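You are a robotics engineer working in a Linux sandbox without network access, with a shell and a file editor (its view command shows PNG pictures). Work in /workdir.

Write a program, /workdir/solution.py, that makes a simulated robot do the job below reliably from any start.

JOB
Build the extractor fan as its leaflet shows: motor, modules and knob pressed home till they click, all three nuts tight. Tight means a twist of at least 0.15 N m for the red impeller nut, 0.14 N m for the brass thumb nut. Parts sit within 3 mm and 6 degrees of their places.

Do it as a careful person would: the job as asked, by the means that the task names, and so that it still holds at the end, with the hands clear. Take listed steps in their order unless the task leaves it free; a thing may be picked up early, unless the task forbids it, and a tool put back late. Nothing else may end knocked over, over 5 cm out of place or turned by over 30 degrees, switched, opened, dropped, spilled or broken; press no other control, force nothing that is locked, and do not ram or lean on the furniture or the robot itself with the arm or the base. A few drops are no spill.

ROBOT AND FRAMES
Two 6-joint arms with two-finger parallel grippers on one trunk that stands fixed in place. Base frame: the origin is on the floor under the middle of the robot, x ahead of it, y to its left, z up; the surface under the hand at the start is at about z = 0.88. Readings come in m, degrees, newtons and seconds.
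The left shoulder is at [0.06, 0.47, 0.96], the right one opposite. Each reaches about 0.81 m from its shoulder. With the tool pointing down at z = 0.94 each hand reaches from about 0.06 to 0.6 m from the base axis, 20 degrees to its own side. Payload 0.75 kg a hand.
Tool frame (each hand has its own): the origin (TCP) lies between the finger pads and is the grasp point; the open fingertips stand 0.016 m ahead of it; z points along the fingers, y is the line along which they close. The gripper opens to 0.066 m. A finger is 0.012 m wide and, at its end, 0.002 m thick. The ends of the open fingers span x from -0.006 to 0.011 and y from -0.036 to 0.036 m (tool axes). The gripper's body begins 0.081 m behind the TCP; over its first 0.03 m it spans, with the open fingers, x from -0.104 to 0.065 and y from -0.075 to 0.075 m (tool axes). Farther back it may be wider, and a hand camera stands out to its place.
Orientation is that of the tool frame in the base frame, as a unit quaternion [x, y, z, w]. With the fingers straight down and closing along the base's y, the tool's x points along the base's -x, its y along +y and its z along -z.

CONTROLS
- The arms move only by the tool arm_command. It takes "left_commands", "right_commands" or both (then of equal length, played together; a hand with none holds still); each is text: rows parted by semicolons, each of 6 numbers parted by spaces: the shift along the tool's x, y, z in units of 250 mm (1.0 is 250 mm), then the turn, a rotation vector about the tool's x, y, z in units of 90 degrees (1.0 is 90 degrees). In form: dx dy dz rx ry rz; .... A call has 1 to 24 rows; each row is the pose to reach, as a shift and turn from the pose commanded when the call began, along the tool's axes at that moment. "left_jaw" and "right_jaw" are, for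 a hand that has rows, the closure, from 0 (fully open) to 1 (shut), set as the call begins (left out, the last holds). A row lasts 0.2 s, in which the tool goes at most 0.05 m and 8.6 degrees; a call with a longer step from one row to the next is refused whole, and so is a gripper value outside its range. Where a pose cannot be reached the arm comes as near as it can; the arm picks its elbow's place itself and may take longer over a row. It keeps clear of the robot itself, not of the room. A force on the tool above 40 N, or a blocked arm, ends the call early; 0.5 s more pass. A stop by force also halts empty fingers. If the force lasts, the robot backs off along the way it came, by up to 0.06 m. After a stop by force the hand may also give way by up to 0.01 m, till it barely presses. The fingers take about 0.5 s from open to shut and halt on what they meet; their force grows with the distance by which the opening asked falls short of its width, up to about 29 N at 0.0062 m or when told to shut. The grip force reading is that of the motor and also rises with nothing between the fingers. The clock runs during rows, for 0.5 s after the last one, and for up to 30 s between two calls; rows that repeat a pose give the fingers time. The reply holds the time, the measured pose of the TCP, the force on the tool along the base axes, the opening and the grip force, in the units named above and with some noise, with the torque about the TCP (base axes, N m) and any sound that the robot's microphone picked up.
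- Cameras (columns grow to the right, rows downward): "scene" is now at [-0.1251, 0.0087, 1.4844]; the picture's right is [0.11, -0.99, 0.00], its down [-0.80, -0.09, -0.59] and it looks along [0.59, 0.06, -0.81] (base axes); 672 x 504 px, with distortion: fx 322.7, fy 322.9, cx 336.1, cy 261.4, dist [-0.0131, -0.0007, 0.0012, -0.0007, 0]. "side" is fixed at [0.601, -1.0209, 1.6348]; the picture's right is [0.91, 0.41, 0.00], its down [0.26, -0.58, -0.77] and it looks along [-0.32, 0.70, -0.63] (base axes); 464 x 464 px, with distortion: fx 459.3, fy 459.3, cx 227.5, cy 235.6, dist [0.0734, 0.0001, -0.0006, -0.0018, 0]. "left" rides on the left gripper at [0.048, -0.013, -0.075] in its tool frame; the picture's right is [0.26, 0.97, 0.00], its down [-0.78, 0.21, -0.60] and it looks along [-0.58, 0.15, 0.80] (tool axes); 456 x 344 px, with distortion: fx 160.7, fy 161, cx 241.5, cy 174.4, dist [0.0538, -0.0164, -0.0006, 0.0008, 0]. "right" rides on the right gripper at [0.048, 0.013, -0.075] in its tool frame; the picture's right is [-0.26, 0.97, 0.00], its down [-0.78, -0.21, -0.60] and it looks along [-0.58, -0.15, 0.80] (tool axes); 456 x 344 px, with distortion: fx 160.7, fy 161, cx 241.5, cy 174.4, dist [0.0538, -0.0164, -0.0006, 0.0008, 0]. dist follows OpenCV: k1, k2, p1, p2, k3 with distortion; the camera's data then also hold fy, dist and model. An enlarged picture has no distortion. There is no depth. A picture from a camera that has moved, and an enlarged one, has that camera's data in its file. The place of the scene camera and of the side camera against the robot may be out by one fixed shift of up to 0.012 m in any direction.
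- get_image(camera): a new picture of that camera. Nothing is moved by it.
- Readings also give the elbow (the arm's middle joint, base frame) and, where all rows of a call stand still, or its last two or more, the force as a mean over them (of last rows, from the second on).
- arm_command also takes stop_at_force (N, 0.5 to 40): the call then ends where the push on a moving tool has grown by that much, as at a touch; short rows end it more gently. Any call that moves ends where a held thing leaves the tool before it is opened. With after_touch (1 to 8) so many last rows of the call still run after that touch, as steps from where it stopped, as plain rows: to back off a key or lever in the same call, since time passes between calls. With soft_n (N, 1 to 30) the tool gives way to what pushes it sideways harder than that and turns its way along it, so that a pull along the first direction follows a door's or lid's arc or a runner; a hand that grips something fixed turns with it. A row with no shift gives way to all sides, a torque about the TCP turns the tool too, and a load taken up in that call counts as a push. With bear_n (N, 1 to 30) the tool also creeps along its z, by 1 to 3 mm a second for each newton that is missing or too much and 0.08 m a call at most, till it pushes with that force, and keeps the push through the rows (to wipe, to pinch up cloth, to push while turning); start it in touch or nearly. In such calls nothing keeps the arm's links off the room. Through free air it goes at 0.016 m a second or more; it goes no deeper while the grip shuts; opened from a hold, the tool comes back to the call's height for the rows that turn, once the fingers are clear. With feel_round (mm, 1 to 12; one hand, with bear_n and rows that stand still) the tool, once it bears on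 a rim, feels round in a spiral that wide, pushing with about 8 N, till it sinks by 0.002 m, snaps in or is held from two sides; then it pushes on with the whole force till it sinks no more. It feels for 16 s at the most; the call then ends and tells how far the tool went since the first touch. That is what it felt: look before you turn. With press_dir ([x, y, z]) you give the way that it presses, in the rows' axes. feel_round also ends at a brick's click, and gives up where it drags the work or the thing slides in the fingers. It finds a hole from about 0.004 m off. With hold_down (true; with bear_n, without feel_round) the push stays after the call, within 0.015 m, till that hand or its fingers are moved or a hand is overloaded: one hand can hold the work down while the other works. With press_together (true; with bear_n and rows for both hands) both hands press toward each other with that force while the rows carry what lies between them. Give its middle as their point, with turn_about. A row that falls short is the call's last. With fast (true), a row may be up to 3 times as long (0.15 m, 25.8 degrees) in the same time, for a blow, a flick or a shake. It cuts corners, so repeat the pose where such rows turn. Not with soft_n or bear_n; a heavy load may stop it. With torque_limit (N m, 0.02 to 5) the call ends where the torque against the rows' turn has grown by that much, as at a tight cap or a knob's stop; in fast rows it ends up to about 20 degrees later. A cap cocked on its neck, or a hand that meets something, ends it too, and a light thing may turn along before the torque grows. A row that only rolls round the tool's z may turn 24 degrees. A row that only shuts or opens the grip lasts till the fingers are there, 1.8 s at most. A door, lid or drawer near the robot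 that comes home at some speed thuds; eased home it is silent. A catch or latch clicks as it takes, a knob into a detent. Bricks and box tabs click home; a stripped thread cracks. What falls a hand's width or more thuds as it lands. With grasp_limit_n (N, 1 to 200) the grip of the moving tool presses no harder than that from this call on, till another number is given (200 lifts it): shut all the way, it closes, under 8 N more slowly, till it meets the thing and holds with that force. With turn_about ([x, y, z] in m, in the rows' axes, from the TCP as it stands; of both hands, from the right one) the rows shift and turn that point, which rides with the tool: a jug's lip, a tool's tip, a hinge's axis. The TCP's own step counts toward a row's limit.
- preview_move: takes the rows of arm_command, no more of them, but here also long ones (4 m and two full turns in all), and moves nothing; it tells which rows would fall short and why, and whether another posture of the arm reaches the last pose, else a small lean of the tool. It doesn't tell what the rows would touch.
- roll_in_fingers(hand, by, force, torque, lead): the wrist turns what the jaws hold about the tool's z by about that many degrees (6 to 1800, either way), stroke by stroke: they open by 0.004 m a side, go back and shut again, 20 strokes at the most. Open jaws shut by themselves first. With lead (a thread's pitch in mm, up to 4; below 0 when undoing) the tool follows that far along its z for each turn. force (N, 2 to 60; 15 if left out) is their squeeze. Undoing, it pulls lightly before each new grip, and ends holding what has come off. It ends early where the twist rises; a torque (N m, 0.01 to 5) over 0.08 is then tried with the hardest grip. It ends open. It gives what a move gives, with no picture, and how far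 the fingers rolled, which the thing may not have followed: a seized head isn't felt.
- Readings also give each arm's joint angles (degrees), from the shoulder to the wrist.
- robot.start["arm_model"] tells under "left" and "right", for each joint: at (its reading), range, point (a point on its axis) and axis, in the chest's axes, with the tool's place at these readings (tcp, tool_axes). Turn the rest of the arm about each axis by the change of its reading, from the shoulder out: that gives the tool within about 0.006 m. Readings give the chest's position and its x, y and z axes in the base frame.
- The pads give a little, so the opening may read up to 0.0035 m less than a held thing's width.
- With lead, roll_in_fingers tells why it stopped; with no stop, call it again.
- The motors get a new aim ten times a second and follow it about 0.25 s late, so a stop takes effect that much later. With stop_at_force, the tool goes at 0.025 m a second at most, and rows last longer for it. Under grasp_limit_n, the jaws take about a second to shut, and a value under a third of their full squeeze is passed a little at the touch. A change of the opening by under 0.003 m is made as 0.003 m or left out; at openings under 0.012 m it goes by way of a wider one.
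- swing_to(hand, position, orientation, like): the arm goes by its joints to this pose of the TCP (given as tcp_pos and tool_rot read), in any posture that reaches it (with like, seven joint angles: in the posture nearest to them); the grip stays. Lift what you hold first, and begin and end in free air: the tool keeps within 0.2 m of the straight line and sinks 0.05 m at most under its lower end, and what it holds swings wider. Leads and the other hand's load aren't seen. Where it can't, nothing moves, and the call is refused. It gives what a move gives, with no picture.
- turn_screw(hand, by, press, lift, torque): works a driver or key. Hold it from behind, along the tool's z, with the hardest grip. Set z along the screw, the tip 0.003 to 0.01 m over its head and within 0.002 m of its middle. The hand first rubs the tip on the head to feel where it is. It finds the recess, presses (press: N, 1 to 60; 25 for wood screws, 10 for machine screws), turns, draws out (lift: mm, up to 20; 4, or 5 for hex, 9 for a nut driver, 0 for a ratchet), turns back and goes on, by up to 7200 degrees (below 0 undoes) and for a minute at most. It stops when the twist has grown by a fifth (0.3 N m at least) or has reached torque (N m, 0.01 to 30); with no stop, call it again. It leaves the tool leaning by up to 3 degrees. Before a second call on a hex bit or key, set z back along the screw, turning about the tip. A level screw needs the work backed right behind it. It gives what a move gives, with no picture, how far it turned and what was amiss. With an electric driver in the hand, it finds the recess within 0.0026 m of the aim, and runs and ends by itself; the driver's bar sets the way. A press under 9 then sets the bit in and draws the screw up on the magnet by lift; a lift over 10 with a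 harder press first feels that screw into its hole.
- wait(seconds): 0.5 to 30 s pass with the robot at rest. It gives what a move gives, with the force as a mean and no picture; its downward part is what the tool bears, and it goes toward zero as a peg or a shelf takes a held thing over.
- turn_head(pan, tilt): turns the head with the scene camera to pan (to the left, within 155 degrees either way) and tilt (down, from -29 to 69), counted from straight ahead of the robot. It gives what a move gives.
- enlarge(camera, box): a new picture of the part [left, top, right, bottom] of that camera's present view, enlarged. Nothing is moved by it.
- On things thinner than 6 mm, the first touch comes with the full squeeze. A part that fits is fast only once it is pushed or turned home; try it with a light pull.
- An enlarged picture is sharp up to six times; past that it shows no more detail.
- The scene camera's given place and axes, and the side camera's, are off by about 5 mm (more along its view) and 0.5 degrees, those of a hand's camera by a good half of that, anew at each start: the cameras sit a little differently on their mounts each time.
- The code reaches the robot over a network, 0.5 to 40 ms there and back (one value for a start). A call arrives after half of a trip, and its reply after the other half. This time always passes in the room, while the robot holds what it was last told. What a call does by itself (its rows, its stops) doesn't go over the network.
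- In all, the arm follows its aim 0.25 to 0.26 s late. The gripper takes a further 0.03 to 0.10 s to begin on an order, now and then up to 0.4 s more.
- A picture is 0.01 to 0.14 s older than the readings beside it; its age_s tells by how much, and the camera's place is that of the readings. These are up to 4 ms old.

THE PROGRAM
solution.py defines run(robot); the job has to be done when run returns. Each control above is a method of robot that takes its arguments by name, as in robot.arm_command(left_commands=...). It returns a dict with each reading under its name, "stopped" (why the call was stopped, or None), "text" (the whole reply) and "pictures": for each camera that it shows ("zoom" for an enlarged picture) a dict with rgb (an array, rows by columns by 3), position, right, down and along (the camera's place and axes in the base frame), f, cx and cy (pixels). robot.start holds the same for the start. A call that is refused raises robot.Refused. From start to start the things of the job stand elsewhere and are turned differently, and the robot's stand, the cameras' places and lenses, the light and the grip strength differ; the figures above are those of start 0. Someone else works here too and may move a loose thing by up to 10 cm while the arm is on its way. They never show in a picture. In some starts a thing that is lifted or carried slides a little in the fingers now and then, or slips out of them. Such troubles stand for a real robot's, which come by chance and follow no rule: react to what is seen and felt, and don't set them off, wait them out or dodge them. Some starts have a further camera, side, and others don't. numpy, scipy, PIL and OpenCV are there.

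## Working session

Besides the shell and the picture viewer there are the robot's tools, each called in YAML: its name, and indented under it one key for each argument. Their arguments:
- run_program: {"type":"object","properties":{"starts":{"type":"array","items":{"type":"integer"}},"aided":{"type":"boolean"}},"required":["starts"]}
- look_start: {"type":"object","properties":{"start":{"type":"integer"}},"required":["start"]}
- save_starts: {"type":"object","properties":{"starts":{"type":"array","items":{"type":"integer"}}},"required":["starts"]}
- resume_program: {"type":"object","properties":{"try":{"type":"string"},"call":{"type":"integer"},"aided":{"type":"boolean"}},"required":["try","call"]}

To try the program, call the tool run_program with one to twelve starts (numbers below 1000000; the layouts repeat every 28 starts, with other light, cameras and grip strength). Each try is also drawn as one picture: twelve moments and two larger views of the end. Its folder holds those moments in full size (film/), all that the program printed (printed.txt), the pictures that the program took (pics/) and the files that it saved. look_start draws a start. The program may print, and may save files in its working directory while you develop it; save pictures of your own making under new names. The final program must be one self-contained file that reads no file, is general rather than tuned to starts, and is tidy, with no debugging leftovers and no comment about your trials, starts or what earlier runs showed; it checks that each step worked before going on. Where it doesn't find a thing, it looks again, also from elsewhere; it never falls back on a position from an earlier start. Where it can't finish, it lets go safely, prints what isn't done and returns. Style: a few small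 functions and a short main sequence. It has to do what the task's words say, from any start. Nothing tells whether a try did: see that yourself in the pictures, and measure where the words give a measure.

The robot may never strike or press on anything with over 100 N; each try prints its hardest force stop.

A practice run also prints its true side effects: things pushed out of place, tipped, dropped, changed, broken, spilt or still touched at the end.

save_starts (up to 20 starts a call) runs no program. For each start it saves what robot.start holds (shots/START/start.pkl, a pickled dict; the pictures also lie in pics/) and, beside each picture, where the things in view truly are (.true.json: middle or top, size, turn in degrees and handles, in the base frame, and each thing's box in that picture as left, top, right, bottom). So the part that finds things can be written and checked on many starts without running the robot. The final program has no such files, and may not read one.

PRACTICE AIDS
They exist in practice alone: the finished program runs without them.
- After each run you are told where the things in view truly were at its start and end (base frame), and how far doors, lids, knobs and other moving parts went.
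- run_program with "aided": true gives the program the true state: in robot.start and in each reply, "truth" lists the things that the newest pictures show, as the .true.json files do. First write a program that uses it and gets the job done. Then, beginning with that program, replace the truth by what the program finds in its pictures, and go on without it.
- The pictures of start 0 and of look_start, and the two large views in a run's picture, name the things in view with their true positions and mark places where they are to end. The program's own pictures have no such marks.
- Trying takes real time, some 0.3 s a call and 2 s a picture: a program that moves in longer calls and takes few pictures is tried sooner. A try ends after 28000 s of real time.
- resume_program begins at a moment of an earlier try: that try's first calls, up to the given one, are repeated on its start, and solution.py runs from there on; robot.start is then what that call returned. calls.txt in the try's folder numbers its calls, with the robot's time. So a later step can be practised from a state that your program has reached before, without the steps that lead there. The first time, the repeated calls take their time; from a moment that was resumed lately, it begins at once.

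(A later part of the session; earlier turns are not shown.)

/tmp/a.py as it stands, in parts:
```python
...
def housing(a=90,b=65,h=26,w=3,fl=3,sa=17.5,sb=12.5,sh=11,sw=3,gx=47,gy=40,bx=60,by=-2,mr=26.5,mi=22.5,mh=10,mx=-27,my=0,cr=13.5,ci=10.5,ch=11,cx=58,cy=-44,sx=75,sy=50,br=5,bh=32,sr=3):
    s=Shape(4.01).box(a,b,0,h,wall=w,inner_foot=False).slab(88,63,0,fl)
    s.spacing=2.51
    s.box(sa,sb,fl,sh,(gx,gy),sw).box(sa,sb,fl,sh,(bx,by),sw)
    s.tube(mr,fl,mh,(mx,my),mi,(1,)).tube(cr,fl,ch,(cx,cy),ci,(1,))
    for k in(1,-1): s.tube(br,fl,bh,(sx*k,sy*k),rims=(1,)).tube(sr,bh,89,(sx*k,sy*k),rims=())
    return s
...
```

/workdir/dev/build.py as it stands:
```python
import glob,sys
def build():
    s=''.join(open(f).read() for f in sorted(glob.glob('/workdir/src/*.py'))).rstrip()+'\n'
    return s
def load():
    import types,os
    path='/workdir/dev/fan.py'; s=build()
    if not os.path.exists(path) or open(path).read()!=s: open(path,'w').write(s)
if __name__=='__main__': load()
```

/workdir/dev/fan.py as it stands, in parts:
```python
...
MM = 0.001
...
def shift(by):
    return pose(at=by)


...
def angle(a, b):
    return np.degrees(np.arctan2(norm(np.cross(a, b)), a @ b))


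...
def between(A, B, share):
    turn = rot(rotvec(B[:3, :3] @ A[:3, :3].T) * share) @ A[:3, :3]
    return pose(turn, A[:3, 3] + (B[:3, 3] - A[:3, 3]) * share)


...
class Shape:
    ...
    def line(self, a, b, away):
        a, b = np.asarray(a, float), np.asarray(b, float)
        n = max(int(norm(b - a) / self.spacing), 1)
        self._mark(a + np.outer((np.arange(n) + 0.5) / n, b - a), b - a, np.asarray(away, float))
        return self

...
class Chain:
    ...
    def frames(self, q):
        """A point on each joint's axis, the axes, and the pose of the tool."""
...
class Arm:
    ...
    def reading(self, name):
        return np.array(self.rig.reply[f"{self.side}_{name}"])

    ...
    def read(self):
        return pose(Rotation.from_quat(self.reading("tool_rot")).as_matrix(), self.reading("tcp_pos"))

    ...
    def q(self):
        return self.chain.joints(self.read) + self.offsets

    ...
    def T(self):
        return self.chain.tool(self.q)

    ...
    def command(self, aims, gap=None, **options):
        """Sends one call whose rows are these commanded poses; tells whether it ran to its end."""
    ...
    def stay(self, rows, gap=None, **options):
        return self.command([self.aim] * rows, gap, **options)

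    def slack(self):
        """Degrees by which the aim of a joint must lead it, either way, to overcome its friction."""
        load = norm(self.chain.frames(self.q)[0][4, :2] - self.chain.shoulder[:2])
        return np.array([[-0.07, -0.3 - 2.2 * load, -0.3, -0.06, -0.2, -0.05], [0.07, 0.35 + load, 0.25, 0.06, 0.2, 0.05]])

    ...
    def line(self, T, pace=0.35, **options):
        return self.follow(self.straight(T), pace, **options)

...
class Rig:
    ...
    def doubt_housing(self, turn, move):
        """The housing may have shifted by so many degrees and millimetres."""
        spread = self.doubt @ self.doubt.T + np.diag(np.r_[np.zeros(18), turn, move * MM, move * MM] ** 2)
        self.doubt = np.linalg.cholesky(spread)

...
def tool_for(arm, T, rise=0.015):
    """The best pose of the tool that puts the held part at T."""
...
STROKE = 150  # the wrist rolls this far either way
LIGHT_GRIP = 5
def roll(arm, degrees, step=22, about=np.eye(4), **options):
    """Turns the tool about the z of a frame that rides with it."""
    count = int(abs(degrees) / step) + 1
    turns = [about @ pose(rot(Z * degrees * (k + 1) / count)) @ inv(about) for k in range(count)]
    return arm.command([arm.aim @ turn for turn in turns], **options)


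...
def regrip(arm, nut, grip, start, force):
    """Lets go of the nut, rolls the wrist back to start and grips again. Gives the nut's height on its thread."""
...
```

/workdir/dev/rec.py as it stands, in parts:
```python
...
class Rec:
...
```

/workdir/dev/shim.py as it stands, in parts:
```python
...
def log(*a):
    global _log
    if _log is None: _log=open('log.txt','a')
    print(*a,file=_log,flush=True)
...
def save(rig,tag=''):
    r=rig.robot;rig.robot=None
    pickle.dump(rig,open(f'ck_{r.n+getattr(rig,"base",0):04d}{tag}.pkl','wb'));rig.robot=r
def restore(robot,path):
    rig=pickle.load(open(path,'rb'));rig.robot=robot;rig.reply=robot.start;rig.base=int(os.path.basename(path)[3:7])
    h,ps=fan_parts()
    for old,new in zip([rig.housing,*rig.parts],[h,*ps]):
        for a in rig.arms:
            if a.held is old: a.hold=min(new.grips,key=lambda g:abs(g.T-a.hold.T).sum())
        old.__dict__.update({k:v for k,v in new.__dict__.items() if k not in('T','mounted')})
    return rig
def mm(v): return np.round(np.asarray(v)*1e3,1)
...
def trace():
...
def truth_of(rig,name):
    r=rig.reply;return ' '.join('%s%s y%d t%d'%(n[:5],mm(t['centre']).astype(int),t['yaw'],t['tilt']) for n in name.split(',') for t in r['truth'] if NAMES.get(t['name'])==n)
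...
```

```bash
cd /workdir; cat src/k_hands.py src/l_nuts.py dev/shim.py dev/rec.py dev/vis.py dev/calls.py dev/env.py; cat solution.py
```

```text
# ---------------------------------------------------------------- picking and placing

def look_at(arm, part):
    """Refines the pose of a part in front of the hand's camera; tells whether it is there."""
    view = arm.view(part.centre + (part.corners - part.centre) * (1 + 0.008 / part.radius))
    spread = leeway(3, np.array([3, 3, 1.5]))
    fit = register([view], part.shape, part.T, spread, others=arm.rig.others(part))
    arm.fit = fit
    if fit.score < 0.42:
        return False
    part.T = fit.T
    return True


def look_in_hand(arm):
    """Refines the pose of the held part in the fingers; tells whether it is still there."""
    part = arm.held
    others = arm.rig.others(part)
    view = arm.view(part.centre + (part.corners - part.centre) * (1 + 0.004 / part.radius))
    pads = apply(view.tool, Grip.DEPTH * MM * Z)
    snug, loose = (register([view], part.shape, view.tool @ arm.grip, leeway(*np.array(spread), view.tool), pads, others)
                   for spread in (([0.3, 0.6, 0.3], [1, 0.7, 0.7]), ([3, 7, 3], [2.5, 1, 3])))
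    fit = loose if loose.score > snug.score + 0.04 else snug
    arm.fit = fit
    if fit.score < 0.35:
        return False
    arm.grip = inv(view.tool) @ fit.T
    return True


def aligned(part, T, like):
    """The pose T of a part, with a round part turned about its axis to be most like another pose."""
    if not part.round:
        return T
    return pose(rot(swing(like[:3, 2], T[:3, 2])) @ like[:3, :3], T[:3, 3])


def pick(arm, part, grip, tool):
    """Goes to the part, looks at it from near by, grips it and lifts it."""
    planned = tool @ inv(grip.T)
    travel(arm, tool @ shift(-STANDOFF * Z), gap=grip.opening)
    for back in (14 * MM, 0):
        if not look_at(arm, part):
            raise Trouble(f"the {part.name} is not where it was")
        tool = aligned(part, part.T, planned) @ grip.T
        arm.settle(tool @ shift(-back * Z), -6 * MM * tool[:3, 2], 6 if back else 1.6)
    before = aligned(part, part.T, planned) if part.round and part.name != "impeller" else part.T
    arm.stay(5, 0)
    if abs(arm.gap - grip.width) > 4.5 * MM:
        raise Trouble(f"the fingers missed the {part.name}")
    arm.held, arm.grip, arm.hold = part, inv(arm.T) @ before, grip
    arm.line(shift(15 * MM * Z) @ arm.T)
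    arm.line(arm.chain.reaching(shift(20 * MM * Z) @ arm.T), 0.6)
    if not look_in_hand(arm):
        raise Trouble(f"the {part.name} is not in the fingers")


def tool_for(arm, T, rise=0.015):
    """The best pose of the tool that puts the held part at T."""
    part = arm.held
    if norm((arm.T @ arm.grip - T)[:2, 3]) < 8 * MM and angle((arm.T @ arm.grip)[:3, 2], T[:3, 2]) < 20:
        return aligned(part, T, arm.T @ arm.grip) @ inv(arm.grip)
    cost, tools = grip_costs(arm, part, arm.hold, T[None], Terrain(arm.rig), rise, arm.hold.ajar)
    if not np.isfinite(cost[0]):
        raise Trouble(f"there is no room to put the {part.name} down")
    return aligned(part, T, tools[0] @ arm.grip) @ inv(arm.grip)


def release(arm):
    """Opens the fingers and draws them back."""
    part, grip = arm.held, arm.hold
    arm.line(arm.T)
    part.T, arm.held = arm.T @ arm.grip, None
    arm.stay(3, grip.ajar)
    arm.line(arm.T @ shift(-STANDOFF * Z))


def set_down(arm, T):
    tool = tool_for(arm, T)
    travel(arm, shift(15 * MM * Z) @ tool)
    look_in_hand(arm)
    tool = aligned(arm.held, T, tool @ arm.grip) @ inv(arm.grip)
    arm.line(shift(4 * MM * Z) @ tool)
    arm.line(shift(-2 * MM * Z) @ tool, 0.1)
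    release(arm)


def hover(arm):
    """Brings the held part to just above its place. Gives the tool's pose with the part home."""
    rig, part = arm.rig, arm.held
    tool = tool_for(arm, rig.housing.T @ part.home, part.depth + 8 * MM)
    if norm((arm.T - tool)[:2, 3]) > 10 * MM:
        travel(arm, arm.chain.reaching(shift((part.depth + 22 * MM) * Z) @ tool))
    for above, within in ((12 * MM, 3), (4 * MM, 1.3)):
        if not look_in_hand(arm):
            raise Trouble(f"the {part.name} is not in the fingers")
        housing = rig.sight_housing([arm.view(rig.housing.corners)], arm)
        if housing is None:
            raise Trouble("the housing is not where it was")
        tool = aligned(part, housing @ part.home, tool @ arm.grip) @ inv(arm.grip)
        arm.settle(shift((part.depth + above) * Z) @ tool, 6 * MM * Z, within, arm.grip[:3, 3], 0.3)
    return tool


def height_above(arm, tool):
    """How far the held part is above where it would be with the tool in that pose."""
    return (arm.T @ arm.grip - tool @ arm.grip)[2, 3]


def press(arm, force, rows=8, circle=0):
    """Pushes straight down, if need be in a widening circle of that many millimetres."""
    shifts = [toward(52 * k) * r * MM for k, r in enumerate(np.linspace(0.4, 1, rows - 1) * circle)] + [0 * Z]
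    arm.command([shift(s) @ arm.aim for s in shifts], bear_n=force, press_dir=[float(v) for v in -arm.aim[2, :3]])


def enter(arm):
    """Gets the held part into the mouth of its place. Gives the tool's pose with the part home."""
    part = arm.held
    for circle in (0, 0, 2, 2, 3, 4):
        tool = hover(arm)
        arm.line(shift((part.depth - 6 * MM) * Z) @ tool, 0.05)
        if circle and height_above(arm, tool) > part.depth - 2 * MM:
            press(arm, 3, 18, circle)
        arm.rig.doubt_housing(0.5, 1.5)
        if height_above(arm, tool) < part.depth - 2 * MM:
            return tool
        arm.line(shift((part.depth + 10 * MM) * Z) @ tool)
    raise Trouble(f"the {part.name} does not go in")


# ---------------------------------------------------------------- nuts

STROKE = 150  # the wrist rolls this far either way
LIGHT_GRIP = 5


def roll(arm, degrees, step=22, about=np.eye(4), **options):
    """Turns the tool about the z of a frame that rides with it."""
    count = int(abs(degrees) / step) + 1
    turns = [about @ pose(rot(Z * degrees * (k + 1) / count)) @ inv(about) for k in range(count)]
    return arm.command([arm.aim @ turn for turn in turns], **options)


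def centre_over(arm, point):
    """Puts the tool upright on a point, without rolling it."""
    for _ in range(6):
        goal = pose(rot(swing(arm.T[:3, 2], -Z)) @ arm.T[:3, :3], point)
        if arm.miss(goal, Grip.DEPTH * MM * Z, 0.4) < 0.9:
            break
        arm.line(goal, learn=0.4)


def look_at_nut(arm, nut):
    """Finds how far down its thread the nut is."""
    rig = arm.rig
    rig.doubt_housing(1, 1.5)
    housing = rig.sight_housing([arm.view(rig.housing.corners)], arm)
    if housing is None:
        raise Trouble("the housing is not where it was")
    home = housing @ nut.home
    nut.T = shift((nut.T - home)[2, 3] * Z) @ home
    view = arm.view(nut.centre + (nut.corners - nut.centre) * 1.6)
    fit = register([view], nut.shape, nut.T, leeway(0.3, np.array([0.5, 0.5, 2])), others=rig.others(nut))
    arm.fit = fit
    if fit.score < 0.35:
        raise Trouble(f"the {nut.name} is not on its thread")
    nut.T = fit.T
    return (nut.T - home)[2, 3]


def regrip(arm, nut, grip, start, force):
    """Lets go of the nut, rolls the wrist back to start and grips again. Gives the nut's height on its thread."""
    arm.stay(3, grip.ajar + 3 * MM)
    centre_over(arm, apply(nut.T, grip.point) + Grip.DEPTH * MM * Z)
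    roll(arm, start - arm.q[5])
    height = look_at_nut(arm, nut)
    centre_over(arm, apply(nut.T, grip.point) + Grip.DEPTH * MM * Z)
    arm.stay(6, 0, grasp_limit_n=force)
    return height
"""Development helpers: truth -> poses, logging, checkpoints."""
from fan import *
import fan, pickle, glob, os, sys, time
from rec import Rec
NAMES={'grey duct ring':'duct ring','fan motor':'motor','black impeller':'impeller','red impeller nut':'red nut','green humidity module':'humidity module','yellow capacitor':'capacitor','blue timer module':'timer module','fan cover':'cover','brass thumb nut':'brass nut','blue timer knob':'knob','fan housing':'housing'}
_log=None
def log(*a):
    global _log
    if _log is None: _log=open('log.txt','a')
    print(*a,file=_log,flush=True)
def from_truth(rig):
    tr=rig.robot.start['truth']
    free=[rig.housing,*rig.parts]
    for t in tr:
        if t['name']=='fan parts board': rig.board=shift([*t['centre'][:2],BOARD])
        p=next((p for p in free if p.name==NAMES.get(t['name'])),None)
        if p:
            free.remove(p);R=rot(Z*t['yaw'])@rot(X*t['tilt']*(t['tilt']>60));p.T=pose(R,t['centre']-R@p.middle)
    rig.housing.T[2,3]=BOARD
def save(rig,tag=''):
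    r=rig.robot;rig.robot=None
    pickle.dump(rig,open(f'ck_{r.n+getattr(rig,"base",0):04d}{tag}.pkl','wb'));rig.robot=r
def restore(robot,path):
    rig=pickle.load(open(path,'rb'));rig.robot=robot;rig.reply=robot.start;rig.base=int(os.path.basename(path)[3:7])
    h,ps=fan_parts()
    for old,new in zip([rig.housing,*rig.parts],[h,*ps]):
        for a in rig.arms:
            if a.held is old: a.hold=min(new.grips,key=lambda g:abs(g.T-a.hold.T).sum())
        old.__dict__.update({k:v for k,v in new.__dict__.items() if k not in('T','mounted')})
    return rig
def mm(v): return np.round(np.asarray(v)*1e3,1)
def off(A,B):
    "B relative to A: mm, deg"
    D=inv(A)@B;return '%s mm %s deg'%(mm(D[:3,3]),rotvec(D).round(1))
_vinit=View.__init__
def _init(s,picture,*a,**k): _vinit(s,picture,*a,**k);s.src=picture
def _get(s): return {k:v for k,v in s.__dict__.items() if k not in('rgb','dx','dy','_fields')}
def _set(s,d): _vinit(s,d['src']);s.__dict__.update(d)
View.__init__,View.__getstate__,View.__setstate__=_init,_get,_set
class Replay:
    class Refused(Exception): pass
    def __init__(s,run):
        import rec
        s.d,s.log=rec.load(run);s.n=0;s.pics={n:f for n,f,*_ in rec.shots(run)}
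        s.start=dict(s.log[0][3]);s.start['pictures']={c:rec.picture(f'{s.d}/pics/000_{c}.png') for c in s.start['pictures']} if os.path.exists(s.d+'/pics/000_scene.png') else {}
    def __getattr__(s,name):
        import rec
        def call(**kw):
            s.n+=1;n,nm,k,r,t=s.log[s.n];assert nm==name,(s.n,nm,name)
            r=dict(r)
            if r.get('pictures'): r['pictures']={c:rec.picture(s.pics[n]) for c in r['pictures']}
            return r
        return call
FITS=[]
def keep_fits(store=None):
    "records every register() call"
    plain=fan.register
    def register(views,shape,T,spread,pivot=None,others=(),**k):
        args=pickle.dumps((views,shape,T,spread,pivot,list(others),k));F=plain(views,shape,T,spread,pivot,others,**k)
        FITS.append((args,F.T,F.score))
        if store: pickle.dump((args,F.T,F.score),open(store%len(FITS),'wb'))
        return F
    fan.register=register
def trace():
    "logs the main steps"
    def wrap_(name,after):
        f=getattr(fan,name)
        def g(*a,**k):
            r=f(*a,**k);log('%6.1f'%a[0].rig.reply['clock'] if hasattr(a[0],'rig') else '      ',name,after(r,*a,**k));return r
        setattr(fan,name,g);globals()[name]=g
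    def la(r,arm,part): return '%s %s %.2f n=%d at %s up %s'%(arm.side,part.name,arm.fit.score,arm.fit.count,mm(part.centre),part.T[:3,2].round(2))
    wrap_('look_at',la)
    wrap_('look_in_hand',lambda r,arm:'%.2f n=%d gap %.1f %s'%(arm.fit.score,arm.fit.count,arm.gap*1e3,off(inv(arm.hold.T),aligned(arm.held,arm.grip,inv(arm.hold.T)))))
    wrap_('plan',lambda r,rig,part,*a:r and '%s: %s lean %d h %.0f q %s stop %s'%(part.name,r[0].side,r[1].lean,r[1].point[2]*1e3,r[0].chain.joints(r[2]).round(),r[3] is not None and mm(r[3][:3,3])))
    old=Rig.sight_housing
    def sh(s,views,arm=None,**k):
        H=s.housing.T;T=old(s,views,arm,**k)
        log('   housing',arm and arm.side,T is not None and '%.2f n=%d %s'%(s.fit.score,s.fit.count,off(H,T)));return T
    Rig.sight_housing=sh
    st=Arm.settle
    def settle(s,T,*a,**k):
        n=s.rig.robot.n;m=mm((s.T-T)[:3,3]);st(s,T,*a,**k);log('   settle',mm((s.T-T)[:3,3]),'in',s.rig.robot.n-n)
    Arm.settle=settle
def orient(rig,part):
    "lying or tilted parts: pose from a scene zoom near the true place"
    c=part.centre;v=rig.view(c+np.array([[1,1,1],[-1,-1,-1],[1,-1,0],[-1,1,0]])*part.radius*1.3)
    hyp=[rot(Z*a)@rot(X*t) for a in range(0,360,20) for t in((90,) if part.lying else(0,35))]
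    F=max((register([v],part.shape,pose(R,c-R@part.middle),leeway(8,np.array([4,4,1.5])),others=rig.others(part),keep=1) for R in hyp),key=lambda f:f.score)
    part.T=F.T;log('orient',part.name,'%.2f'%F.score,part.T[:3,2].round(2))
def begin(robot):
    robot=Rec(robot);rig=Rig(robot);from_truth(rig);trace()
    for a in rig.arms: park(a)
    rig.doubt_housing(2,10);rig.sight_housing([rig.view(rig.housing.corners)])
    for a in rig.arms: calibrate(a);park(a)
    for t in robot.start['truth']:
        for p in rig.parts:
            if p.T is not None and t['name'] in NAMES and norm(p.centre-t['centre'])<1e-3 and t['tilt']>15:
                p.lying=t['tilt']>60;orient(rig,p)
    save(rig);return rig
def note(rig,tag=''):
    r=rig.reply;log('  >',tag,'#%d'%(rig.robot.n+getattr(rig,'base',0)),[l for l in r['text'].splitlines() if not l.startswith(('left_','right_','chest','head','clock','left joints','right joints','stops so far'))])
def truth_of(rig,name):
    r=rig.reply;return ' '.join('%s%s y%d t%d'%(n[:5],mm(t['centre']).astype(int),t['yaw'],t['tilt']) for n in name.split(',') for t in r['truth'] if NAMES.get(t['name'])==n)
def run_views(run,ck):
    "{call: placed View} for the hand pictures of a run, with the calibration of a checkpoint"
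    import rec
    rig=pickle.load(open(glob.glob(f'/workdir/runs/{ck}')[0],'rb'));out={}
    for n,f,last,r,kw in rec.shots(glob.glob(f'/workdir/runs/{run}*')[0]):
        if kw['camera'] in('left','right'):
            def make(f=f,last=last,kw=kw):
                arm=rig.arms[kw['camera']=='right'];v=View(rec.picture(f),screens=[(finger_shape(last[arm.side+'_finger_gap']),np.eye(4))])
                v.q=arm.chain.joints(v.given@inv(arm.given_mount));return arm.placed(v)
            out[n]=make
    return rig,out
"""Development recorder: logs each call and reply (no pixels) to log.pkl."""
import pickle, time, sys, os, json, glob
import numpy as np
class Rec:
    def __init__(s, robot):
        s._r=robot; s.start=robot.start; s.Refused=robot.Refused; s.n=0; s._f=open('log.pkl','wb'); s._t0=time.time()
        s._dump('start',{},robot.start)
    def _dump(s,name,kw,r):
        q={k:v for k,v in r.items() if k!='pictures'}
        q['pictures']={c:{k:v for k,v in p.items() if k!='rgb'} for c,p in r.get('pictures',{}).items()}
        pickle.dump((s.n,name,kw,q,time.time()-s._t0),s._f); s._f.flush()
    def __getattr__(s,name):
        def call(**kw):
            s.n+=1
            try: r=getattr(s._r,name)(**kw)
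            except s.Refused as e:
                s._dump(name,kw,{'refused':str(e)}); raise
            s._dump(name,kw,r); return r
        return call
def load(run):
    d=glob.glob(f'/workdir/runs/{run:03d}_*')[0] if isinstance(run,int) else run
    out=[]
    with open(d+'/log.pkl','rb') as f:
        while True:
            try: out.append(pickle.load(f))
            except EOFError: break
    return d,out
def picture(path):
    from PIL import Image
    p=json.load(open(path[:-4]+'.json'))
    p={k:(np.array(v) if isinstance(v,list) else v) for k,v in p.items()}
    p['rgb']=np.array(Image.open(path).convert('RGB'))
    return p
def shots(run):
    """[(call, file, last readings, reply)] of all pictures a run took."""
    d,log=load(run)
    files=sorted((f for f in glob.glob(d+'/pics/*.png') if int(os.path.basename(f).split('_')[0])>0),key=lambda f:int(os.path.basename(f).split('_')[0]))
    calls=[];last=None
    for n,name,kw,r,t in log:
        if 'clock' in r: last=r
        if n>0 and r.get('pictures'): calls.append((n,last,r,kw))
    files=files[len(files)-len(calls):]
    return [(n,f,last,r,kw) for (n,last,r,kw),f in zip(calls,files)]
import cv2, numpy as np
def draw(view,items,scale=2,crop=None,others=()):
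    im=cv2.resize(np.clip(view.rgb*1.25,0,255).astype(np.uint8),None,fx=scale,fy=scale,interpolation=cv2.INTER_CUBIC)
    for k,(shape,T) in enumerate(items):
        p,a=view.outline(shape,T,[i for j,i in enumerate(items) if j!=k]+list(others))
        if not len(p): continue
        uv,n=view.trace(p,a,T)
        for u in uv:
            cv2.circle(im,tuple(((u+.5)*scale*16-8).astype(int)),12,[(255,0,0),(0,255,0),(0,255,255),(255,0,255),(255,255,0)][k%5],-1,cv2.LINE_AA,4)
    if crop is not None:
        x0,y0,x1,y1=[max(int(c*scale),0) for c in crop]; im=im[y0:y1,x0:x1]
    return im
def sheet(ims,cols=3,out='/tmp/m.png',labels=None):
    h=max(i.shape[0] for i in ims);w=max(i.shape[1] for i in ims);cols=min(cols,len(ims))
    W=np.zeros((h*((len(ims)+cols-1)//cols),w*cols,3),np.uint8)
    for k,i in enumerate(ims):
        i=np.ascontiguousarray(i)
        if labels: cv2.putText(i,str(labels[k]),(3,14),0,.45,(255,255,0),1,cv2.LINE_AA)
        W[h*(k//cols):h*(k//cols)+i.shape[0],w*(k%cols):w*(k%cols)+i.shape[1]]=i
    cv2.imwrite(out,W[...,::-1])
import sys;exec(open('/workdir/dev/env.py').read())
run=sys.argv[1];d,log=load(glob.glob(f'/workdir/runs/{run}*')[0]);a,b=int(sys.argv[2]),int(sys.argv[3])
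for n,name,kw,r,t in log:
    if a<=n<=b and 'clock' in r:
        side=kw.get('hand') or ('left' if 'left_commands' in kw else 'right')
        rows=kw.get(side+'_commands','').split(';')
        q=np.array(r[side+'_joint angles'])[[0,1,3,4,5,6]]
        extra=[l for l in r['text'].splitlines() if not l.startswith(('left_','right_','chest','head','clock','left joints','right joints','stops so far'))]
        print(n,'%.1f'%r['clock'],name[:4],side[0],len(rows),{k:v for k,v in kw.items() if 'commands' not in k and k not in('press_dir','hand')} or '',np.round(np.array(r[side+'_tcp_pos'])*1e3,1),q.round(1),'F',np.round(r[side+'_wrist_force']),'M',np.array(r[side+'_moment']),'g%.1f'%(r[side+'_finger_gap']*1e3),str(extra or '')[:300])
import sys; sys.path.insert(0,'/workdir/dev')
import build; build.load()
from fan import *
import fan
from rec import *; from vis import *
import time
np.set_printoptions(suppress=True,precision=2,linewidth=160)
exec(open('/workdir/dev/env.py').read())
import shim
from shim import *
def run(robot):
    robot=Rec(robot);rig=restore(robot,glob.glob('/workdir/runs/017_start0/ck_*_hover.pkl')[0]);trace()
    arm=rig.arms[0];part=arm.held;grip=arm.hold
    tool=tool_for(arm,rig.housing.T@part.home)
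    def st(tag): log(tag,'%s q6 %.0f gap %.1f Fz %.0f Mz %.2f'%(mm((arm.T-tool)[:3,3]),arm.q[5],arm.gap*1e3,arm.reading('wrist_force')[2],arm.reading('moment')[2]),truth_of(rig,'red nut,motor,housing'),[l[:120] for l in rig.reply['text'].splitlines() if l.startswith(('heard','stopped'))] or '')
    arm.line(shift((part.depth-5*MM)*Z)@tool,0.05);st('down')
    arm.stay(2,0,grasp_limit_n=LIGHT_GRIP)
    for k in range(3): roll(arm,-40,8,arm.grip,torque_limit=0.1);st('start')
    part.T=arm.T@arm.grip;arm.held=None
    for k in range(10):
        h=regrip(arm,part,grip,-STROKE,LIGHT_GRIP);st('grip h=%.1f sc %.2f'%(h*1e3,arm.fit.score))
        ok=roll(arm,2*STROKE,torque_limit=0.06);st('roll')
        if not ok: break
    h=regrip(arm,part,grip,-STROKE,200);st('grip h=%.1f'%(h*1e3))
    save(rig,'_seated')
    for k in range(10): roll(arm,8,2,bear_n=6,torque_limit=0.5);st('tight')
```

```bash
cd /workdir; cat runs/019_start0/log.txt | cut -c1-260; python dev/calls.py 019 1 60 | cut -c1-230; ls runs/019_start0 runs/019_start0/pics | head -40
```

```text
down [ 0.6 -0.   7.6] q6 2 gap 23.5 Fz 7 Mz -0.02 red n[334  45 961] y119 t0 motor[334  45 924] y-134 t0 housi[334  18 934] y-90 t0 
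start [-1.4  0.   7.5] q6 41 gap 23.6 Fz 6 Mz 0.04 red n[334  45 960] y81 t0 motor[334  45 924] y-134 t0 housi[334  18 934] y-90 t0 
start [-3.3  1.4  7. ] q6 80 gap 23.6 Fz 5 Mz 0.10 red n[334  45 960] y41 t0 motor[334  45 924] y-134 t0 housi[334  18 934] y-90 t0 
start [-3.6  3.2  6.9] q6 121 gap 23.6 Fz 5 Mz 0.04 red n[334  45 960] y1 t0 motor[334  45 924] y-134 t0 housi[334  18 934] y-90 t0 
   housing left 0.63 n=386 [-0.4  1.2  0.2] mm [0.  0.  0.7] deg
grip h=7.3 sc 0.61 [-0.5  2.2  9.4] q6 -149 gap 23.6 Fz 8 Mz 0.06 red n[334  45 960] y1 t0 motor[334  45 924] y-134 t0 housi[334  18 934] y-90 t0 
roll [1.  3.3 8.5] q6 150 gap 23.6 Fz 3 Mz 0.07 red n[335  46 959] y62 t0 motor[335  46 924] y-134 t0 housi[334  19 935] y-91 t0 
   housing left 0.62 n=411 [-0.4  0.9  0.3] mm [ 0.  -0.  -0.9] deg
grip h=6.2 sc 0.65 [0.3 4.2 9.5] q6 -150 gap 23.6 Fz 3 Mz 0.03 red n[335  46 959] y62 t0 motor[335  46 924] y-134 t0 housi[334  19 934] y-91 t0 
roll [0.6 5.4 9.3] q6 150 gap 23.6 Fz -0 Mz 0.06 red n[336  48 959] y123 t0 motor[336  48 924] y161 t0 housi[312  36 935] y-155 t0 
   housing left False
1 221.7 arm_ l 5  [335.2  41.1 967. ] [58.4 35.7 54.7 -2.8 93.6 -3.8] F [ 15. -23.   7.] M [ 0.25  0.31 -0.02] g23.5 
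2 222.6 arm_ l 2 {'grasp_limit_n': 5, 'left_jaw': 1.0} [335.2  41.1 967. ] [58.4 35.7 54.7 -2.8 93.6 -3.8] F [ 6. -8. -1.] M [-0.31 -0.03 -0.02] g23.6 
3 225.1 arm_ l 6 {'torque_limit': 0.1} [333.3  41.1 967.1] [ 59.3  33.8  58.1  -4.7  90.4 -42.2] F [ 15. -24.   6.] M [0.26 0.21 0.04] g23.6 
4 226.8 arm_ l 6 {'torque_limit': 0.1} [331.4  42.4 966.7] [ 59.7  31.   63.   -5.4  85.5 -81.7] F [ 14. -23.   5.] M [0.29 0.08 0.1 ] g23.6 
5 228.5 arm_ l 6 {'torque_limit': 0.1} [331.1  44.2 966.5] [  59.    28.4   67.4   -3.9   81.1 -122.2] F [ 13. -21.   5.] M [0.4  0.15 0.04] g23.6 
6 229.8 arm_ l 3 {'left_jaw': 0.48484848484848486} [330.7  44.9 966.7] [  59.    28.3   67.6   -3.9   81.1 -122.6] F [ 0. -1. -5.] M [-0.27 -0.19 -0.01] g33.7 
7 231.2 arm_ l 4  [331.2  44.6 968.1] [  58.1   31.3   62.    -1.5   87.2 -124.3] F [-13.  19.  -7.] M [-0.17 -0.28  0.02] g33.7 
8 232.1 arm_ l 2  [332.7  44.2 968.4] [  57.7   31.6   61.6   -1.    87.3 -124.6] F [-13.  17.  -5.] M [0.24 0.03 0.02] g33.7 
9 233.0 arm_ l 2  [334.3  43.3 968.3] [  57.7   31.6   61.6   -1.1   86.9 -124.6] F [-4.  5. -1.] M [0.22 0.3  0.01] g33.7 
10 236.1 arm_ l 13  [334.7  43.2 969.7] [ 57.7  31.6  61.3  -1.2  87.  147.8] F [-8. 12. -3.] M [-0.19 -0.24 -0.04] g33.7 
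13 237.2 arm_ l 2  [333.5  45.  969.4] [ 57.7  31.6  61.3  -1.2  87.6 148. ] F [-3.  5. -0.] M [-0.23 -0.21  0.02] g33.7 
14 238.2 arm_ l 2  [334.5  43.6 969.5] [ 57.7  31.6  61.3  -1.2  87.2 148. ] F [ 1. -3.  5.] M [0.3  0.18 0.04] g33.7 
15 240.7 arm_ l 6 {'grasp_limit_n': 5, 'left_jaw': 1.0} [334.2  43.4 968.8] [ 57.7  31.6  61.5  -1.2  87.  148. ] F [ 5. -9.  8.] M [0.31 0.2  0.06] g23.6 
16 244.1 arm_ l 14 {'torque_limit': 0.06} [335.7  44.5 967.9] [  57.6   31.6   61.6   -1.5   86.9 -151.4] F [ 2. -5.  3.] M [0.22 0.24 0.07] g23.6 
17 245.4 arm_ l 3 {'left_jaw': 0.48484848484848486} [335.8  44.4 967.8] [  57.6   31.6   61.7   -1.5   86.8 -151.7] F [ 3. -6.  4.] M [0.25 0.18 0.06] g33.7 
18 246.5 arm_ l 3  [334.5  45.2 970.2] [  57.7   31.3   61.7   -1.4   87.1 -151.7] F [ 15. -24.   5.] M [0.3  0.08 0.02] g33.7 
19 247.6 arm_ l 3  [335.1  44.5 968.6] [  57.6   31.5   61.6   -1.3   87.  -151.7] F [-12.  21.  -6.] M [ 0.02  0.03 -0.04] g33.7 
20 250.9 arm_ l 14  [335.6  42.6 967.9] [ 57.6  31.7  61.3  -1.2  86.8 147.9] F [-4.  8. -0.] M [-0.05  0.06  0.03] g33.7 
23 252.3 arm_ l 3  [335.1  44.7 968.4] [ 57.6  31.5  61.7  -1.2  87.  148.3] F [ 13. -22.   3.] M [-0.01 -0.03  0.03] g33.7 
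24 254.6 arm_ l 6 {'grasp_limit_n': 5, 'left_jaw': 1.0} [335.   45.4 968.9] [ 57.5  31.4  61.7  -1.1  87.1 148.2] F [ 14. -24.   3.] M [0.31 0.06 0.03] g23.6 
25 257.9 arm_ l 14 {'torque_limit': 0.06} [335.3  46.6 968.8] [  57.5   31.4   61.8   -1.3   87.2 -151.3] F [  8. -14.  -0.] M [0.22 0.25 0.06] g23.6 
26 259.2 arm_ l 3 {'left_jaw': 0.48484848484848486} [335.2  46.5 968.8] [  57.5   31.4   61.8   -1.2   87.2 -152. ] F [  7. -10.  -2.] M [ 0.01 -0.13  0.02] g33.7 
27 260.4 arm_ l 3  [335.9  45.7 967. ] [  57.4   31.5   61.9   -1.2   86.9 -152. ] F [-11.  18.  -4.] M [0.1  0.13 0.01] g33.7 
28 261.5 arm_ l 3  [336.3  45.1 967.8] [  57.5   31.6   61.6   -1.3   86.9 -151.9] F [ 5. -7. -3.] M [ 0.29  0.16 -0.01] g33.7 
29 262.4 arm_ l 2  [335.7  44.5 970.2] [  57.6   31.2   61.8   -1.4   86.6 -151.7] F [ 10. -12.  -1.] M [-0.33 -0.09  0.  ] g33.7 
30 263.5 arm_ l 3  [334.2  45.6 968.1] [  57.6   31.4   61.8   -1.2   87.2 -152.1] F [-12.  16.  -4.] M [-0.29 -0.07 -0.02] g33.7 
31 264.4 arm_ l 2  [334.7  44.7 968.2] [  57.6   31.4   61.8   -1.2   86.9 -152.1] F [-10.  14.  -4.] M [ 0.23 -0.01  0.02] g33.7 
32 267.7 arm_ l 14  [335.3  43.5 969.4] [ 57.6  31.5  61.5  -1.1  86.9 147.8] F [-5.  7. -1.] M [ 0.16  0.07 -0.01] g33.7 
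runs/019_start0:
calls.txt
film
film.png
log.pkl
log.txt
pics
printed.txt
solution.py

runs/019_start0/pics:
230_zoom.json
230_zoom.png
231_zoom.json
231_zoom.png
241_zoom.json
241_zoom.png
242_zoom.json
242_zoom.png
254_zoom.json
254_zoom.png
```

```bash
cd /workdir; cat > solution.py <<'EOF'
exec(open('/workdir/dev/env.py').read())
import shim
from shim import *
def run(robot):
    robot=Rec(robot);rig=restore(robot,glob.glob('/workdir/runs/017_start0/ck_*_hover.pkl')[0]);trace()
    arm=rig.arms[0];part=arm.held;grip=arm.hold
    tool=tool_for(arm,rig.housing.T@part.home)
    def st(tag): log(tag,'%s q6 %.0f gap %.1f Fz %.0f Mz %.2f'%(mm((arm.T-tool)[:3,3]),arm.q[5],arm.gap*1e3,arm.reading('wrist_force')[2],arm.reading('moment')[2]),truth_of(rig,'red nut,motor,housing,impeller'),[l[:120] for l in rig.reply['text'].splitlines() if l.startswith(('heard','stopped'))] or '')
    arm.line(shift((part.depth-5*MM)*Z)@tool,0.05);st('down')
    arm.stay(2,0,grasp_limit_n=LIGHT_GRIP)
    roll(arm,-120,8,arm.grip,torque_limit=0.1);st('start')
    part.T=arm.T@arm.grip;arm.held=None
    for k in range(10):
        h=regrip(arm,part,grip,-STROKE,12);st('grip h=%.1f sc %.2f'%(h*1e3,arm.fit.score))
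        arm.line(shift(-4*MM*Z)@arm.T);st('load')
        ok=roll(arm,2*STROKE,torque_limit=0.09);st('roll')
        if not ok: break
    h=regrip(arm,part,grip,-STROKE,200);st('grip h=%.1f'%(h*1e3))
    save(rig,'_seated')
    for k in range(14): roll(arm,8,2,bear_n=6,torque_limit=0.5);st('tight')
EOF
```

```text
(no output)
```

resume_program:
  try: "017_start0"
  call: 185
  aided: true

```text
start 0: the program crashed; ended at 247 s after 16 calls; force stops 0; side effects: none; picture: runs/020_start0/film.png
truly, at the start (base frame, m): fan housing middle [0.332, 0.02, 0.934], turned -90.0 degrees; grey duct ring middle [0.377, -0.155, 0.913], turned -90.0 degrees; black impeller middle [0.384, -0.284, 0.903], turned -90.0 degrees; fan cover middle [0.388, 0.356, 0.922], turned -144.0 degrees; fan motor middle [0.27, -0.125, 0.92], turned -90.0 degrees; red impeller nut middle [0.227, -0.271, 0.897], turned 6.0 degrees; blue timer module middle [0.387, 0.155, 0.931], turned -90.0 degrees; green humidity module middle [0.223, 0.236, 0.898], turned 152.0 degrees; yellow capacitor middle [0.425, 0.004, 0.899], turned 10.0 degrees; brass thumb nut middle [0.268, -0.197, 0.895], turned -107.0 degrees; brass thumb nut middle [0.224, -0.036, 0.895], turned 62.0 degrees; blue timer knob middle [0.303, -0.245, 0.896], turned -35.0 degrees; fan parts board middle [0.332, 0.01, 0.884], turned -90.0 degrees; tooth mug middle [0.494, 0.165, 0.928], turned 0.0 degrees; toothbrush middle [0.471, -0.035, 0.888], turned -92.0 degrees; toothbrush middle [0.504, -0.025, 0.888], turned -88.0 degrees
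truly, at the end (base frame, m): fan housing middle [0.324, 0.021, 0.934], turned -113.0 degrees; grey duct ring middle [0.335, 0.046, 0.917], turned -24.0 degrees; black impeller middle [0.335, 0.045, 0.931], turned 112.0 degrees; fan cover middle [0.389, 0.356, 0.922], turned -144.0 degrees; fan motor middle [0.334, 0.045, 0.924], turned -157.0 degrees; red impeller nut middle [0.334, 0.045, 0.959], turned 61.0 degrees; blue timer module middle [0.387, 0.155, 0.931], turned -90.0 degrees; green humidity module middle [0.223, 0.236, 0.898], turned 152.0 degrees; yellow capacitor middle [0.428, 0.004, 0.899], turned 10.0 degrees; brass thumb nut middle [0.268, -0.197, 0.895], turned -107.0 degrees; brass thumb nut middle [0.206, -0.034, 0.891], turned 90.0 degrees; blue timer knob middle [0.303, -0.245, 0.896], turned -35.0 degrees; fan parts board middle [0.332, 0.01, 0.884], turned -90.0 degrees; toothbrush middle [0.471, -0.035, 0.888], turned -92.0 degrees; toothbrush middle [0.504, -0.025, 0.888], turned -88.0 degrees; tooth mug middle [0.494, 0.165, 0.928], turned 0.0 degrees
Traceback (most recent call last):
  File "solution.py", line 14, in run
    h=regrip(arm,part,grip,-STROKE,12);st('grip h=%.1f sc %.2f'%(h*1e3,arm.fit.score))
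  File "/workdir/dev/fan.py", line 1229, in regrip
    height = look_at_nut(arm, nut)
  File "/workdir/dev/fan.py", line 1212, in look_at_nut
    raise Trouble("the housing is not where it was")
fan.Trouble: the housing is not where it was
```

```bash
cd /workdir; cat runs/020_start0/log.txt | cut -c1-260
```

```text
down [ 0.6 -0.   7.6] q6 2 gap 23.5 Fz 7 Mz -0.02 red n[334  45 961] y119 t0 motor[334  45 924] y-134 t0 housi[334  18 934] y-90 t0 impel[335  45 931] y136 t0 
start [-3.7  3.3  7.1] q6 121 gap 23.6 Fz 4 Mz 0.03 red n[334  45 960] y1 t0 motor[334  45 924] y-134 t0 housi[334  18 934] y-90 t0 impel[335  45 931] y136 t0 
   housing left 0.63 n=377 [-0.3  1.2  0.3] mm [ 0.  -0.   0.5] deg
grip h=7.2 sc 0.61 [-0.5  3.4 10.5] q6 -150 gap 23.5 Fz -0 Mz -0.07 red n[334  45 960] y1 t0 motor[334  45 924] y-134 t0 housi[334  18 934] y-90 t0 impel[335  45 931] y136 t0 
load [-0.4  3.4 10.4] q6 -150 gap 23.5 Fz 9 Mz 0.02 red n[334  45 960] y1 t0 motor[334  45 924] y-134 t0 housi[334  18 934] y-90 t0 impel[335  45 931] y136 t0 
roll [-0.8  3.2 10. ] q6 149 gap 23.5 Fz 3 Mz 0.04 red n[334  45 959] y62 t0 motor[334  45 924] y-157 t0 housi[324  21 935] y-113 t0 impel[335  45 931] y112 t0 
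   housing left False
```

```bash
cd /workdir; python dev/calls.py 020 1 60 | cut -c1-200; cat dev/fric.py
```

```text
1 221.7 arm_ l 5  [335.2  41.1 967. ] [58.4 35.7 54.7 -2.8 93.6 -3.8] F [ 15. -23.   7.] M [ 0.25  0.31 -0.02] g23.5 
2 222.6 arm_ l 2 {'grasp_limit_n': 5, 'left_jaw': 1.0} [335.2  41.1 967. ] [58.4 35.7 54.7 -2.8 93.6 -3.8] F [ 6. -8. -1.] M [-0.31 -0.03 -0.02] g23.6 
3 227.1 arm_ l 16 {'torque_limit': 0.1} [331.   44.3 966.7] [  59.1   28.4   67.4   -4.1   81.1 -122.3] F [ 13. -21.   4.] M [0.44 0.06 0.03] g23.6 
4 228.4 arm_ l 3 {'left_jaw': 0.48484848484848486} [331.1  43.8 966.7] [  59.1   28.3   67.6   -4.    80.8 -122.4] F [ 11. -19.   3.] M [0.33 0.1  0.04] g33.7 
5 229.8 arm_ l 4  [331.6  44.9 968. ] [  57.9   31.2   62.2   -1.1   87.  -124.4] F [-13.  21.  -6.] M [-0.21 -0.23 -0.01] g33.7 
6 230.7 arm_ l 2  [333.2  42.9 968.1] [  57.8   31.7   61.4   -1.1   87.2 -124.4] F [-14.  21.  -7.] M [-0.31 -0.13  0.04] g33.7 
7 231.8 arm_ l 3  [333.7  43.7 970. ] [  57.8   31.3   61.7   -1.4   86.9 -124.4] F [ 14. -24.   4.] M [0.16 0.13 0.01] g33.7 
8 234.9 arm_ l 13  [334.4  44.6 969.9] [ 57.8  31.3  61.7  -1.4  87.  147.7] F [  8. -14.   0.] M [-0.3  -0.1  -0.03] g33.7 
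11 237.5 arm_ l 6 {'grasp_limit_n': 12, 'left_jaw': 1.0} [334.2  44.6 969.9] [ 57.7  31.3  61.7  -1.3  87.1 148.4] F [  8. -13.  -0.] M [ 0.03 -0.11 -0.07] g23.5 
12 238.4 arm_ l 2  [334.3  44.6 969.8] [ 57.7  31.   62.2  -1.3  86.5 148.4] F [ 12. -20.   9.] M [0.3  0.25 0.02] g23.5 
13 242.1 arm_ l 14 {'torque_limit': 0.09} [333.9  44.4 969.4] [  57.7   31.    62.4   -1.2   86.3 -150.8] F [  7. -12.   3.] M [0.29 0.2  0.04] g23.5 
14 243.5 arm_ l 3 {'left_jaw': 0.48484848484848486} [334.3  44.6 969.4] [  57.7   31.    62.4   -1.4   86.3 -151.4] F [  7. -12.   3.] M [0.16 0.18 0.04] g34.5 
15 246.8 arm_ l 14  [334.5  44.9 968.9] [ 57.7  31.   62.5  -1.4  86.2 147.8] F [  8. -13.   4.] M [ 0.16 -0.02  0.03] g34.5 
import sys;exec(open('/workdir/dev/env.py').read())
from shim import *
class R: pass
st=pickle.load(open('/workdir/shots/0/start.pkl','rb'))
for d in sys.argv[1:]:
  _,log=load(glob.glob(f'/workdir/runs/{d}*')[0]);rb=R();rb.start=st;rig=Rig(rb);rows=[];prev={}
  for n,name,kw,r,t in log:
    if 'clock' not in r or name not in('start','arm_command'): continue
    rig.reply=r
    for a in rig.arms:
        if a.side+'_commands' in kw and a.side in prev and 'bear_n' not in kw and not r['stopped']:
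            p,ax,T=a.chain.frames(a.q)
            tq=np.r_[(ax[:3]*np.cross(p[4]-p[:3],a.reading('wrist_force'))).sum(1),ax[3:]@a.reading('moment')]
            rows.append(np.r_[norm((p[4]-p[0])[:2]),a.q-prev[a.side],-tq*a.SOFTNESS])
        prev[a.side]=a.q
  o=np.array(rows);print(d,len(o))
  for lo,hi in((0,.3),(.3,.42),(.42,.5),(.5,.6)):
    m=(o[:,0]>lo)&(o[:,0]<=hi)
    print(lo,m.sum(),' | '.join('%5.2f %5.2f'%tuple(np.median(o[k,7+j]) if k.sum() else np.nan for k in (m&(o[:,1+j]<-.15),m&(o[:,1+j]>.15))) for j in range(6)),'sh range',np.percentile(o[m,8],[5,95]) if m.sum() else '')
```

```bash
cd /workdir; python dev/calls.py 012 90 100 | cut -c1-230; python dev/calls.py 016 25 40 | cut -c1-230; python dev/fric.py 012 016
```

```text
90 104.4 arm_ l 2  [333.   44.8 926.5] [ 57.9  32.5  68.   -1.4  79.8 -18.8] F [ 2. -0. -0.] M [-0.3  -0.1  -0.04] g42.7 
91 105.3 arm_ l 2  [333.5  43.4 926.7] [ 57.9  32.5  68.   -1.4  79.4 -18.8] F [ 5. -9.  4.] M [ 0.33  0.06 -0.01] g42.7 
92 107.8 arm_ l 9  [333.8  43.3 918.8] [ 57.8  32.6  69.4  -1.3  77.6 -19. ] F [ 3. -4. 12.] M [0.01 0.18 0.02] g42.7 
93 110.4 arm_ l 10 {'bear_n': 25} [334.4  43.3 917.6] [ 57.8  31.9  70.9  -1.4  75.6 -19. ] F [ 1. -1. 29.] M [ 0.49  0.48 -0.08] g42.7 ['heard: snap']
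95 112.2 arm_ l 6  [335.4  40.6 918. ] [ 57.8  31.7  71.   -1.4  74.7 -19.1] F [  3.  -2. -10.] M [0.22 0.17 0.  ] g42.7 
96 113.3 arm_ l 3 {'left_jaw': 0.2272727272727274} [335.6  39.9 924.6] [ 57.8  31.1  71.   -1.4  74.7 -19.1] F [-0.  1. -7.] M [0.23 0.2  0.02] g50.7 
97 114.6 arm_ l 4  [334.7  40.8 964.6] [ 57.9  28.9  66.8  -1.3  80.2 -19.1] F [-2.  3. -9.] M [-0.21 -0.27  0.01] g50.7 
100 118.1 arm_ l 14  [ 157.2  394.9 1169.3] [ 37.8 -44.6 104.4  -0.1 111.   -3.3] F [ -1.  -3. -10.] M [-0.14 -0.32  0.04] g50.7 
26 153.8 arm_ r 5  [330.   43.8 994.7] [  63.9   40.9   41.    -4.8   86.  -164. ] F [10. 21.  3.] M [-0.27  0.02 -0.04] g30.9 
27 155.7 arm_ r 7  [329.5  43.1 988.6] [  64.    39.8   44.3   -4.9   83.4 -164.1] F [13. 26. 10.] M [-0.41  0.25 -0.03] g30.9 
28 159.8 arm_ r 18 {'bear_n': 3} [329.7  43.3 952. ] [  63.9   38.4   54.1   -5.    74.  -163.3] F [11. 19. 10.] M [-0.51  0.28 -0.06] g30.9 
29 160.9 arm_ r 3  [330.2  43.2 953.4] [  63.9   39.3   52.    -5.1   76.1 -162.9] F [-10. -23.  -6.] M [ 0.38 -0.22  0.03] g30.9 
30 163.1 arm_ r 8 {'bear_n': 4} [330.5  43.7 951.7] [  64.    39.2   52.6   -5.2   75.2 -162.9] F [ -9. -19.   0.] M [ 0.34 -0.22  0.06] g30.9 
31 164.0 arm_ r 2  [330.4  43.5 951.8] [  64.    39.2   52.6   -5.2   75.3 -162.9] F [-2. -6. -3.] M [ 0.11 -0.02  0.05] g30.9 
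32 165.3 arm_ r 3 {'right_jaw': 0.41666666666666674} [330.4  43.5 951.8] [  64.    39.2   52.6   -5.2   75.3 -162.9] F [-4. -9. -2.] M [ 0.24 -0.07  0.03] g38.9 
33 166.8 arm_ r 5  [325.1  36.7 986.9] [  64.1   36.4   50.9   -5.1   79.4 -162.8] F [ 3.  4. -6.] M [ 0.41 -0.14  0.02] g38.9 
36 173.9 arm_ r 21 {'right_jaw': 0.3939393939393939} [ 219.1 -244.   939.5] [ 70.5   5.3 114.2 -22.   87.1 -36.2] F [1. 2. 6.] M [-0.41  0.2  -0.14] g38.9 
38 175.5 arm_ r 5  [ 222.7 -252.   917.5] [ 71.1   7.5 117.4 -24.8  83.8 -33.1] F [-1. -3.  2.] M [0.2  0.07 0.06] g38.9 
40 177.1 arm_ r 5  [ 226.5 -259.8  908.4] [ 69.9   7.1 119.8 -25.4  80.8 -32.8] F [ 3. 13. -2.] M [-0.37  0.1  -0.21] g38.9 
012 106
0 10 -0.07  0.08 | -0.68   nan | -0.60  0.03 | -0.06  0.07 | -0.23  0.27 |  0.05 -0.05 sh range [-0.82  0.06]
0.3 36 -0.06  0.06 | -1.31  0.77 | -0.68  0.48 | -0.07  0.06 | -0.20  0.21 | -0.02  0.01 sh range [-1.52  0.99]
0.42 15  0.01  0.07 | -1.25  0.83 | -0.57  0.82 | -0.03  0.02 | -0.28  0.22 | -0.01  0.03 sh range [-1.44  2.45]
0.5 45 -0.02  0.08 |  0.20  0.88 | -0.42  0.43 | -0.06  0.04 | -0.23  0.20 | -0.05  0.02 sh range [-1.73  1.9 ]
016 49
0 1 -0.08   nan | -0.69   nan |   nan -0.62 |   nan  0.04 |   nan  0.27 |   nan -0.13 sh range [-0.69 -0.69]
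0.3 17 -0.03  0.04 | -1.21  0.86 | -0.60  0.47 | -0.07  0.07 | -0.22  0.22 | -0.01  0.06 sh range [-1.36  0.97]
0.42 1   nan  0.08 |   nan  0.69 | -0.39   nan | -0.06   nan |   nan -0.14 | -0.06   nan sh range [0.69 0.69]
0.5 30 -0.11  0.09 | -1.24  0.65 | -0.36  0.29 | -0.06  0.07 | -0.28  0.27 | -0.04 -0.05 sh range [-1.63  0.82]
```

```bash
cd /workdir; cat > solution.py <<'EOF'
exec(open('/workdir/dev/env.py').read())
import shim
from shim import *
def bear(arm,force):
    pts,axes,T=arm.chain.frames(arm.q)
    lead=arm.SOFTNESS*(axes*np.cross(T[:3,3]-pts,-force*Z)).sum(1)
    lead[1]+=arm.slack()[1,1]
    goal=arm.chain.tool(arm.q+lead+arm.trim*0-arm.offsets)
    arm.command([between(arm.aim,goal,s) for s in(.5,1,1)])
def run(robot):
    robot=Rec(robot);rig=restore(robot,glob.glob('/workdir/runs/017_start0/ck_*_hover.pkl')[0]);trace()
    arm=rig.arms[0];part=arm.held;grip=arm.hold
    tool=tool_for(arm,rig.housing.T@part.home)
    def st(tag): log(tag,'%s tilt %.1f q6 %.0f gap %.1f Fz %.0f Mz %.2f'%(mm((arm.T-tool)[:3,3]),angle(arm.T[:3,2],-Z),arm.q[5],arm.gap*1e3,arm.reading('wrist_force')[2],arm.reading('moment')[2]),truth_of(rig,'red nut,motor,housing'),[l[:120] for l in rig.reply['text'].splitlines() if l.startswith(('heard','stopped'))] or '')
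    arm.line(shift((part.depth-5*MM)*Z)@tool,0.05);st('down')
    arm.stay(2,0,grasp_limit_n=LIGHT_GRIP)
    roll(arm,-120,8,arm.grip,torque_limit=0.1);st('start')
    part.T=arm.T@arm.grip;arm.held=None
    for k in range(10):
        rig.doubt_housing(3,2)
        h=regrip(arm,part,grip,-STROKE,20);st('grip h=%.1f sc %.2f'%(h*1e3,arm.fit.score))
        if k%2==0:
            bear(arm,4);st('load')
            ok=roll(arm,2*STROKE,torque_limit=0.09);st('roll')
        else:
            ok=roll(arm,2*STROKE,torque_limit=0.09,bear_n=3);st('bear roll')
        arm.line(arm.T)
        if not ok: break
    h=regrip(arm,part,grip,-STROKE,200);st('grip h=%.1f'%(h*1e3))
    save(rig,'_seated')
    bear(arm,8)
    for k in range(14): roll(arm,8,2,torque_limit=0.5);st('tight')
EOF
```

```text
(no output)
```

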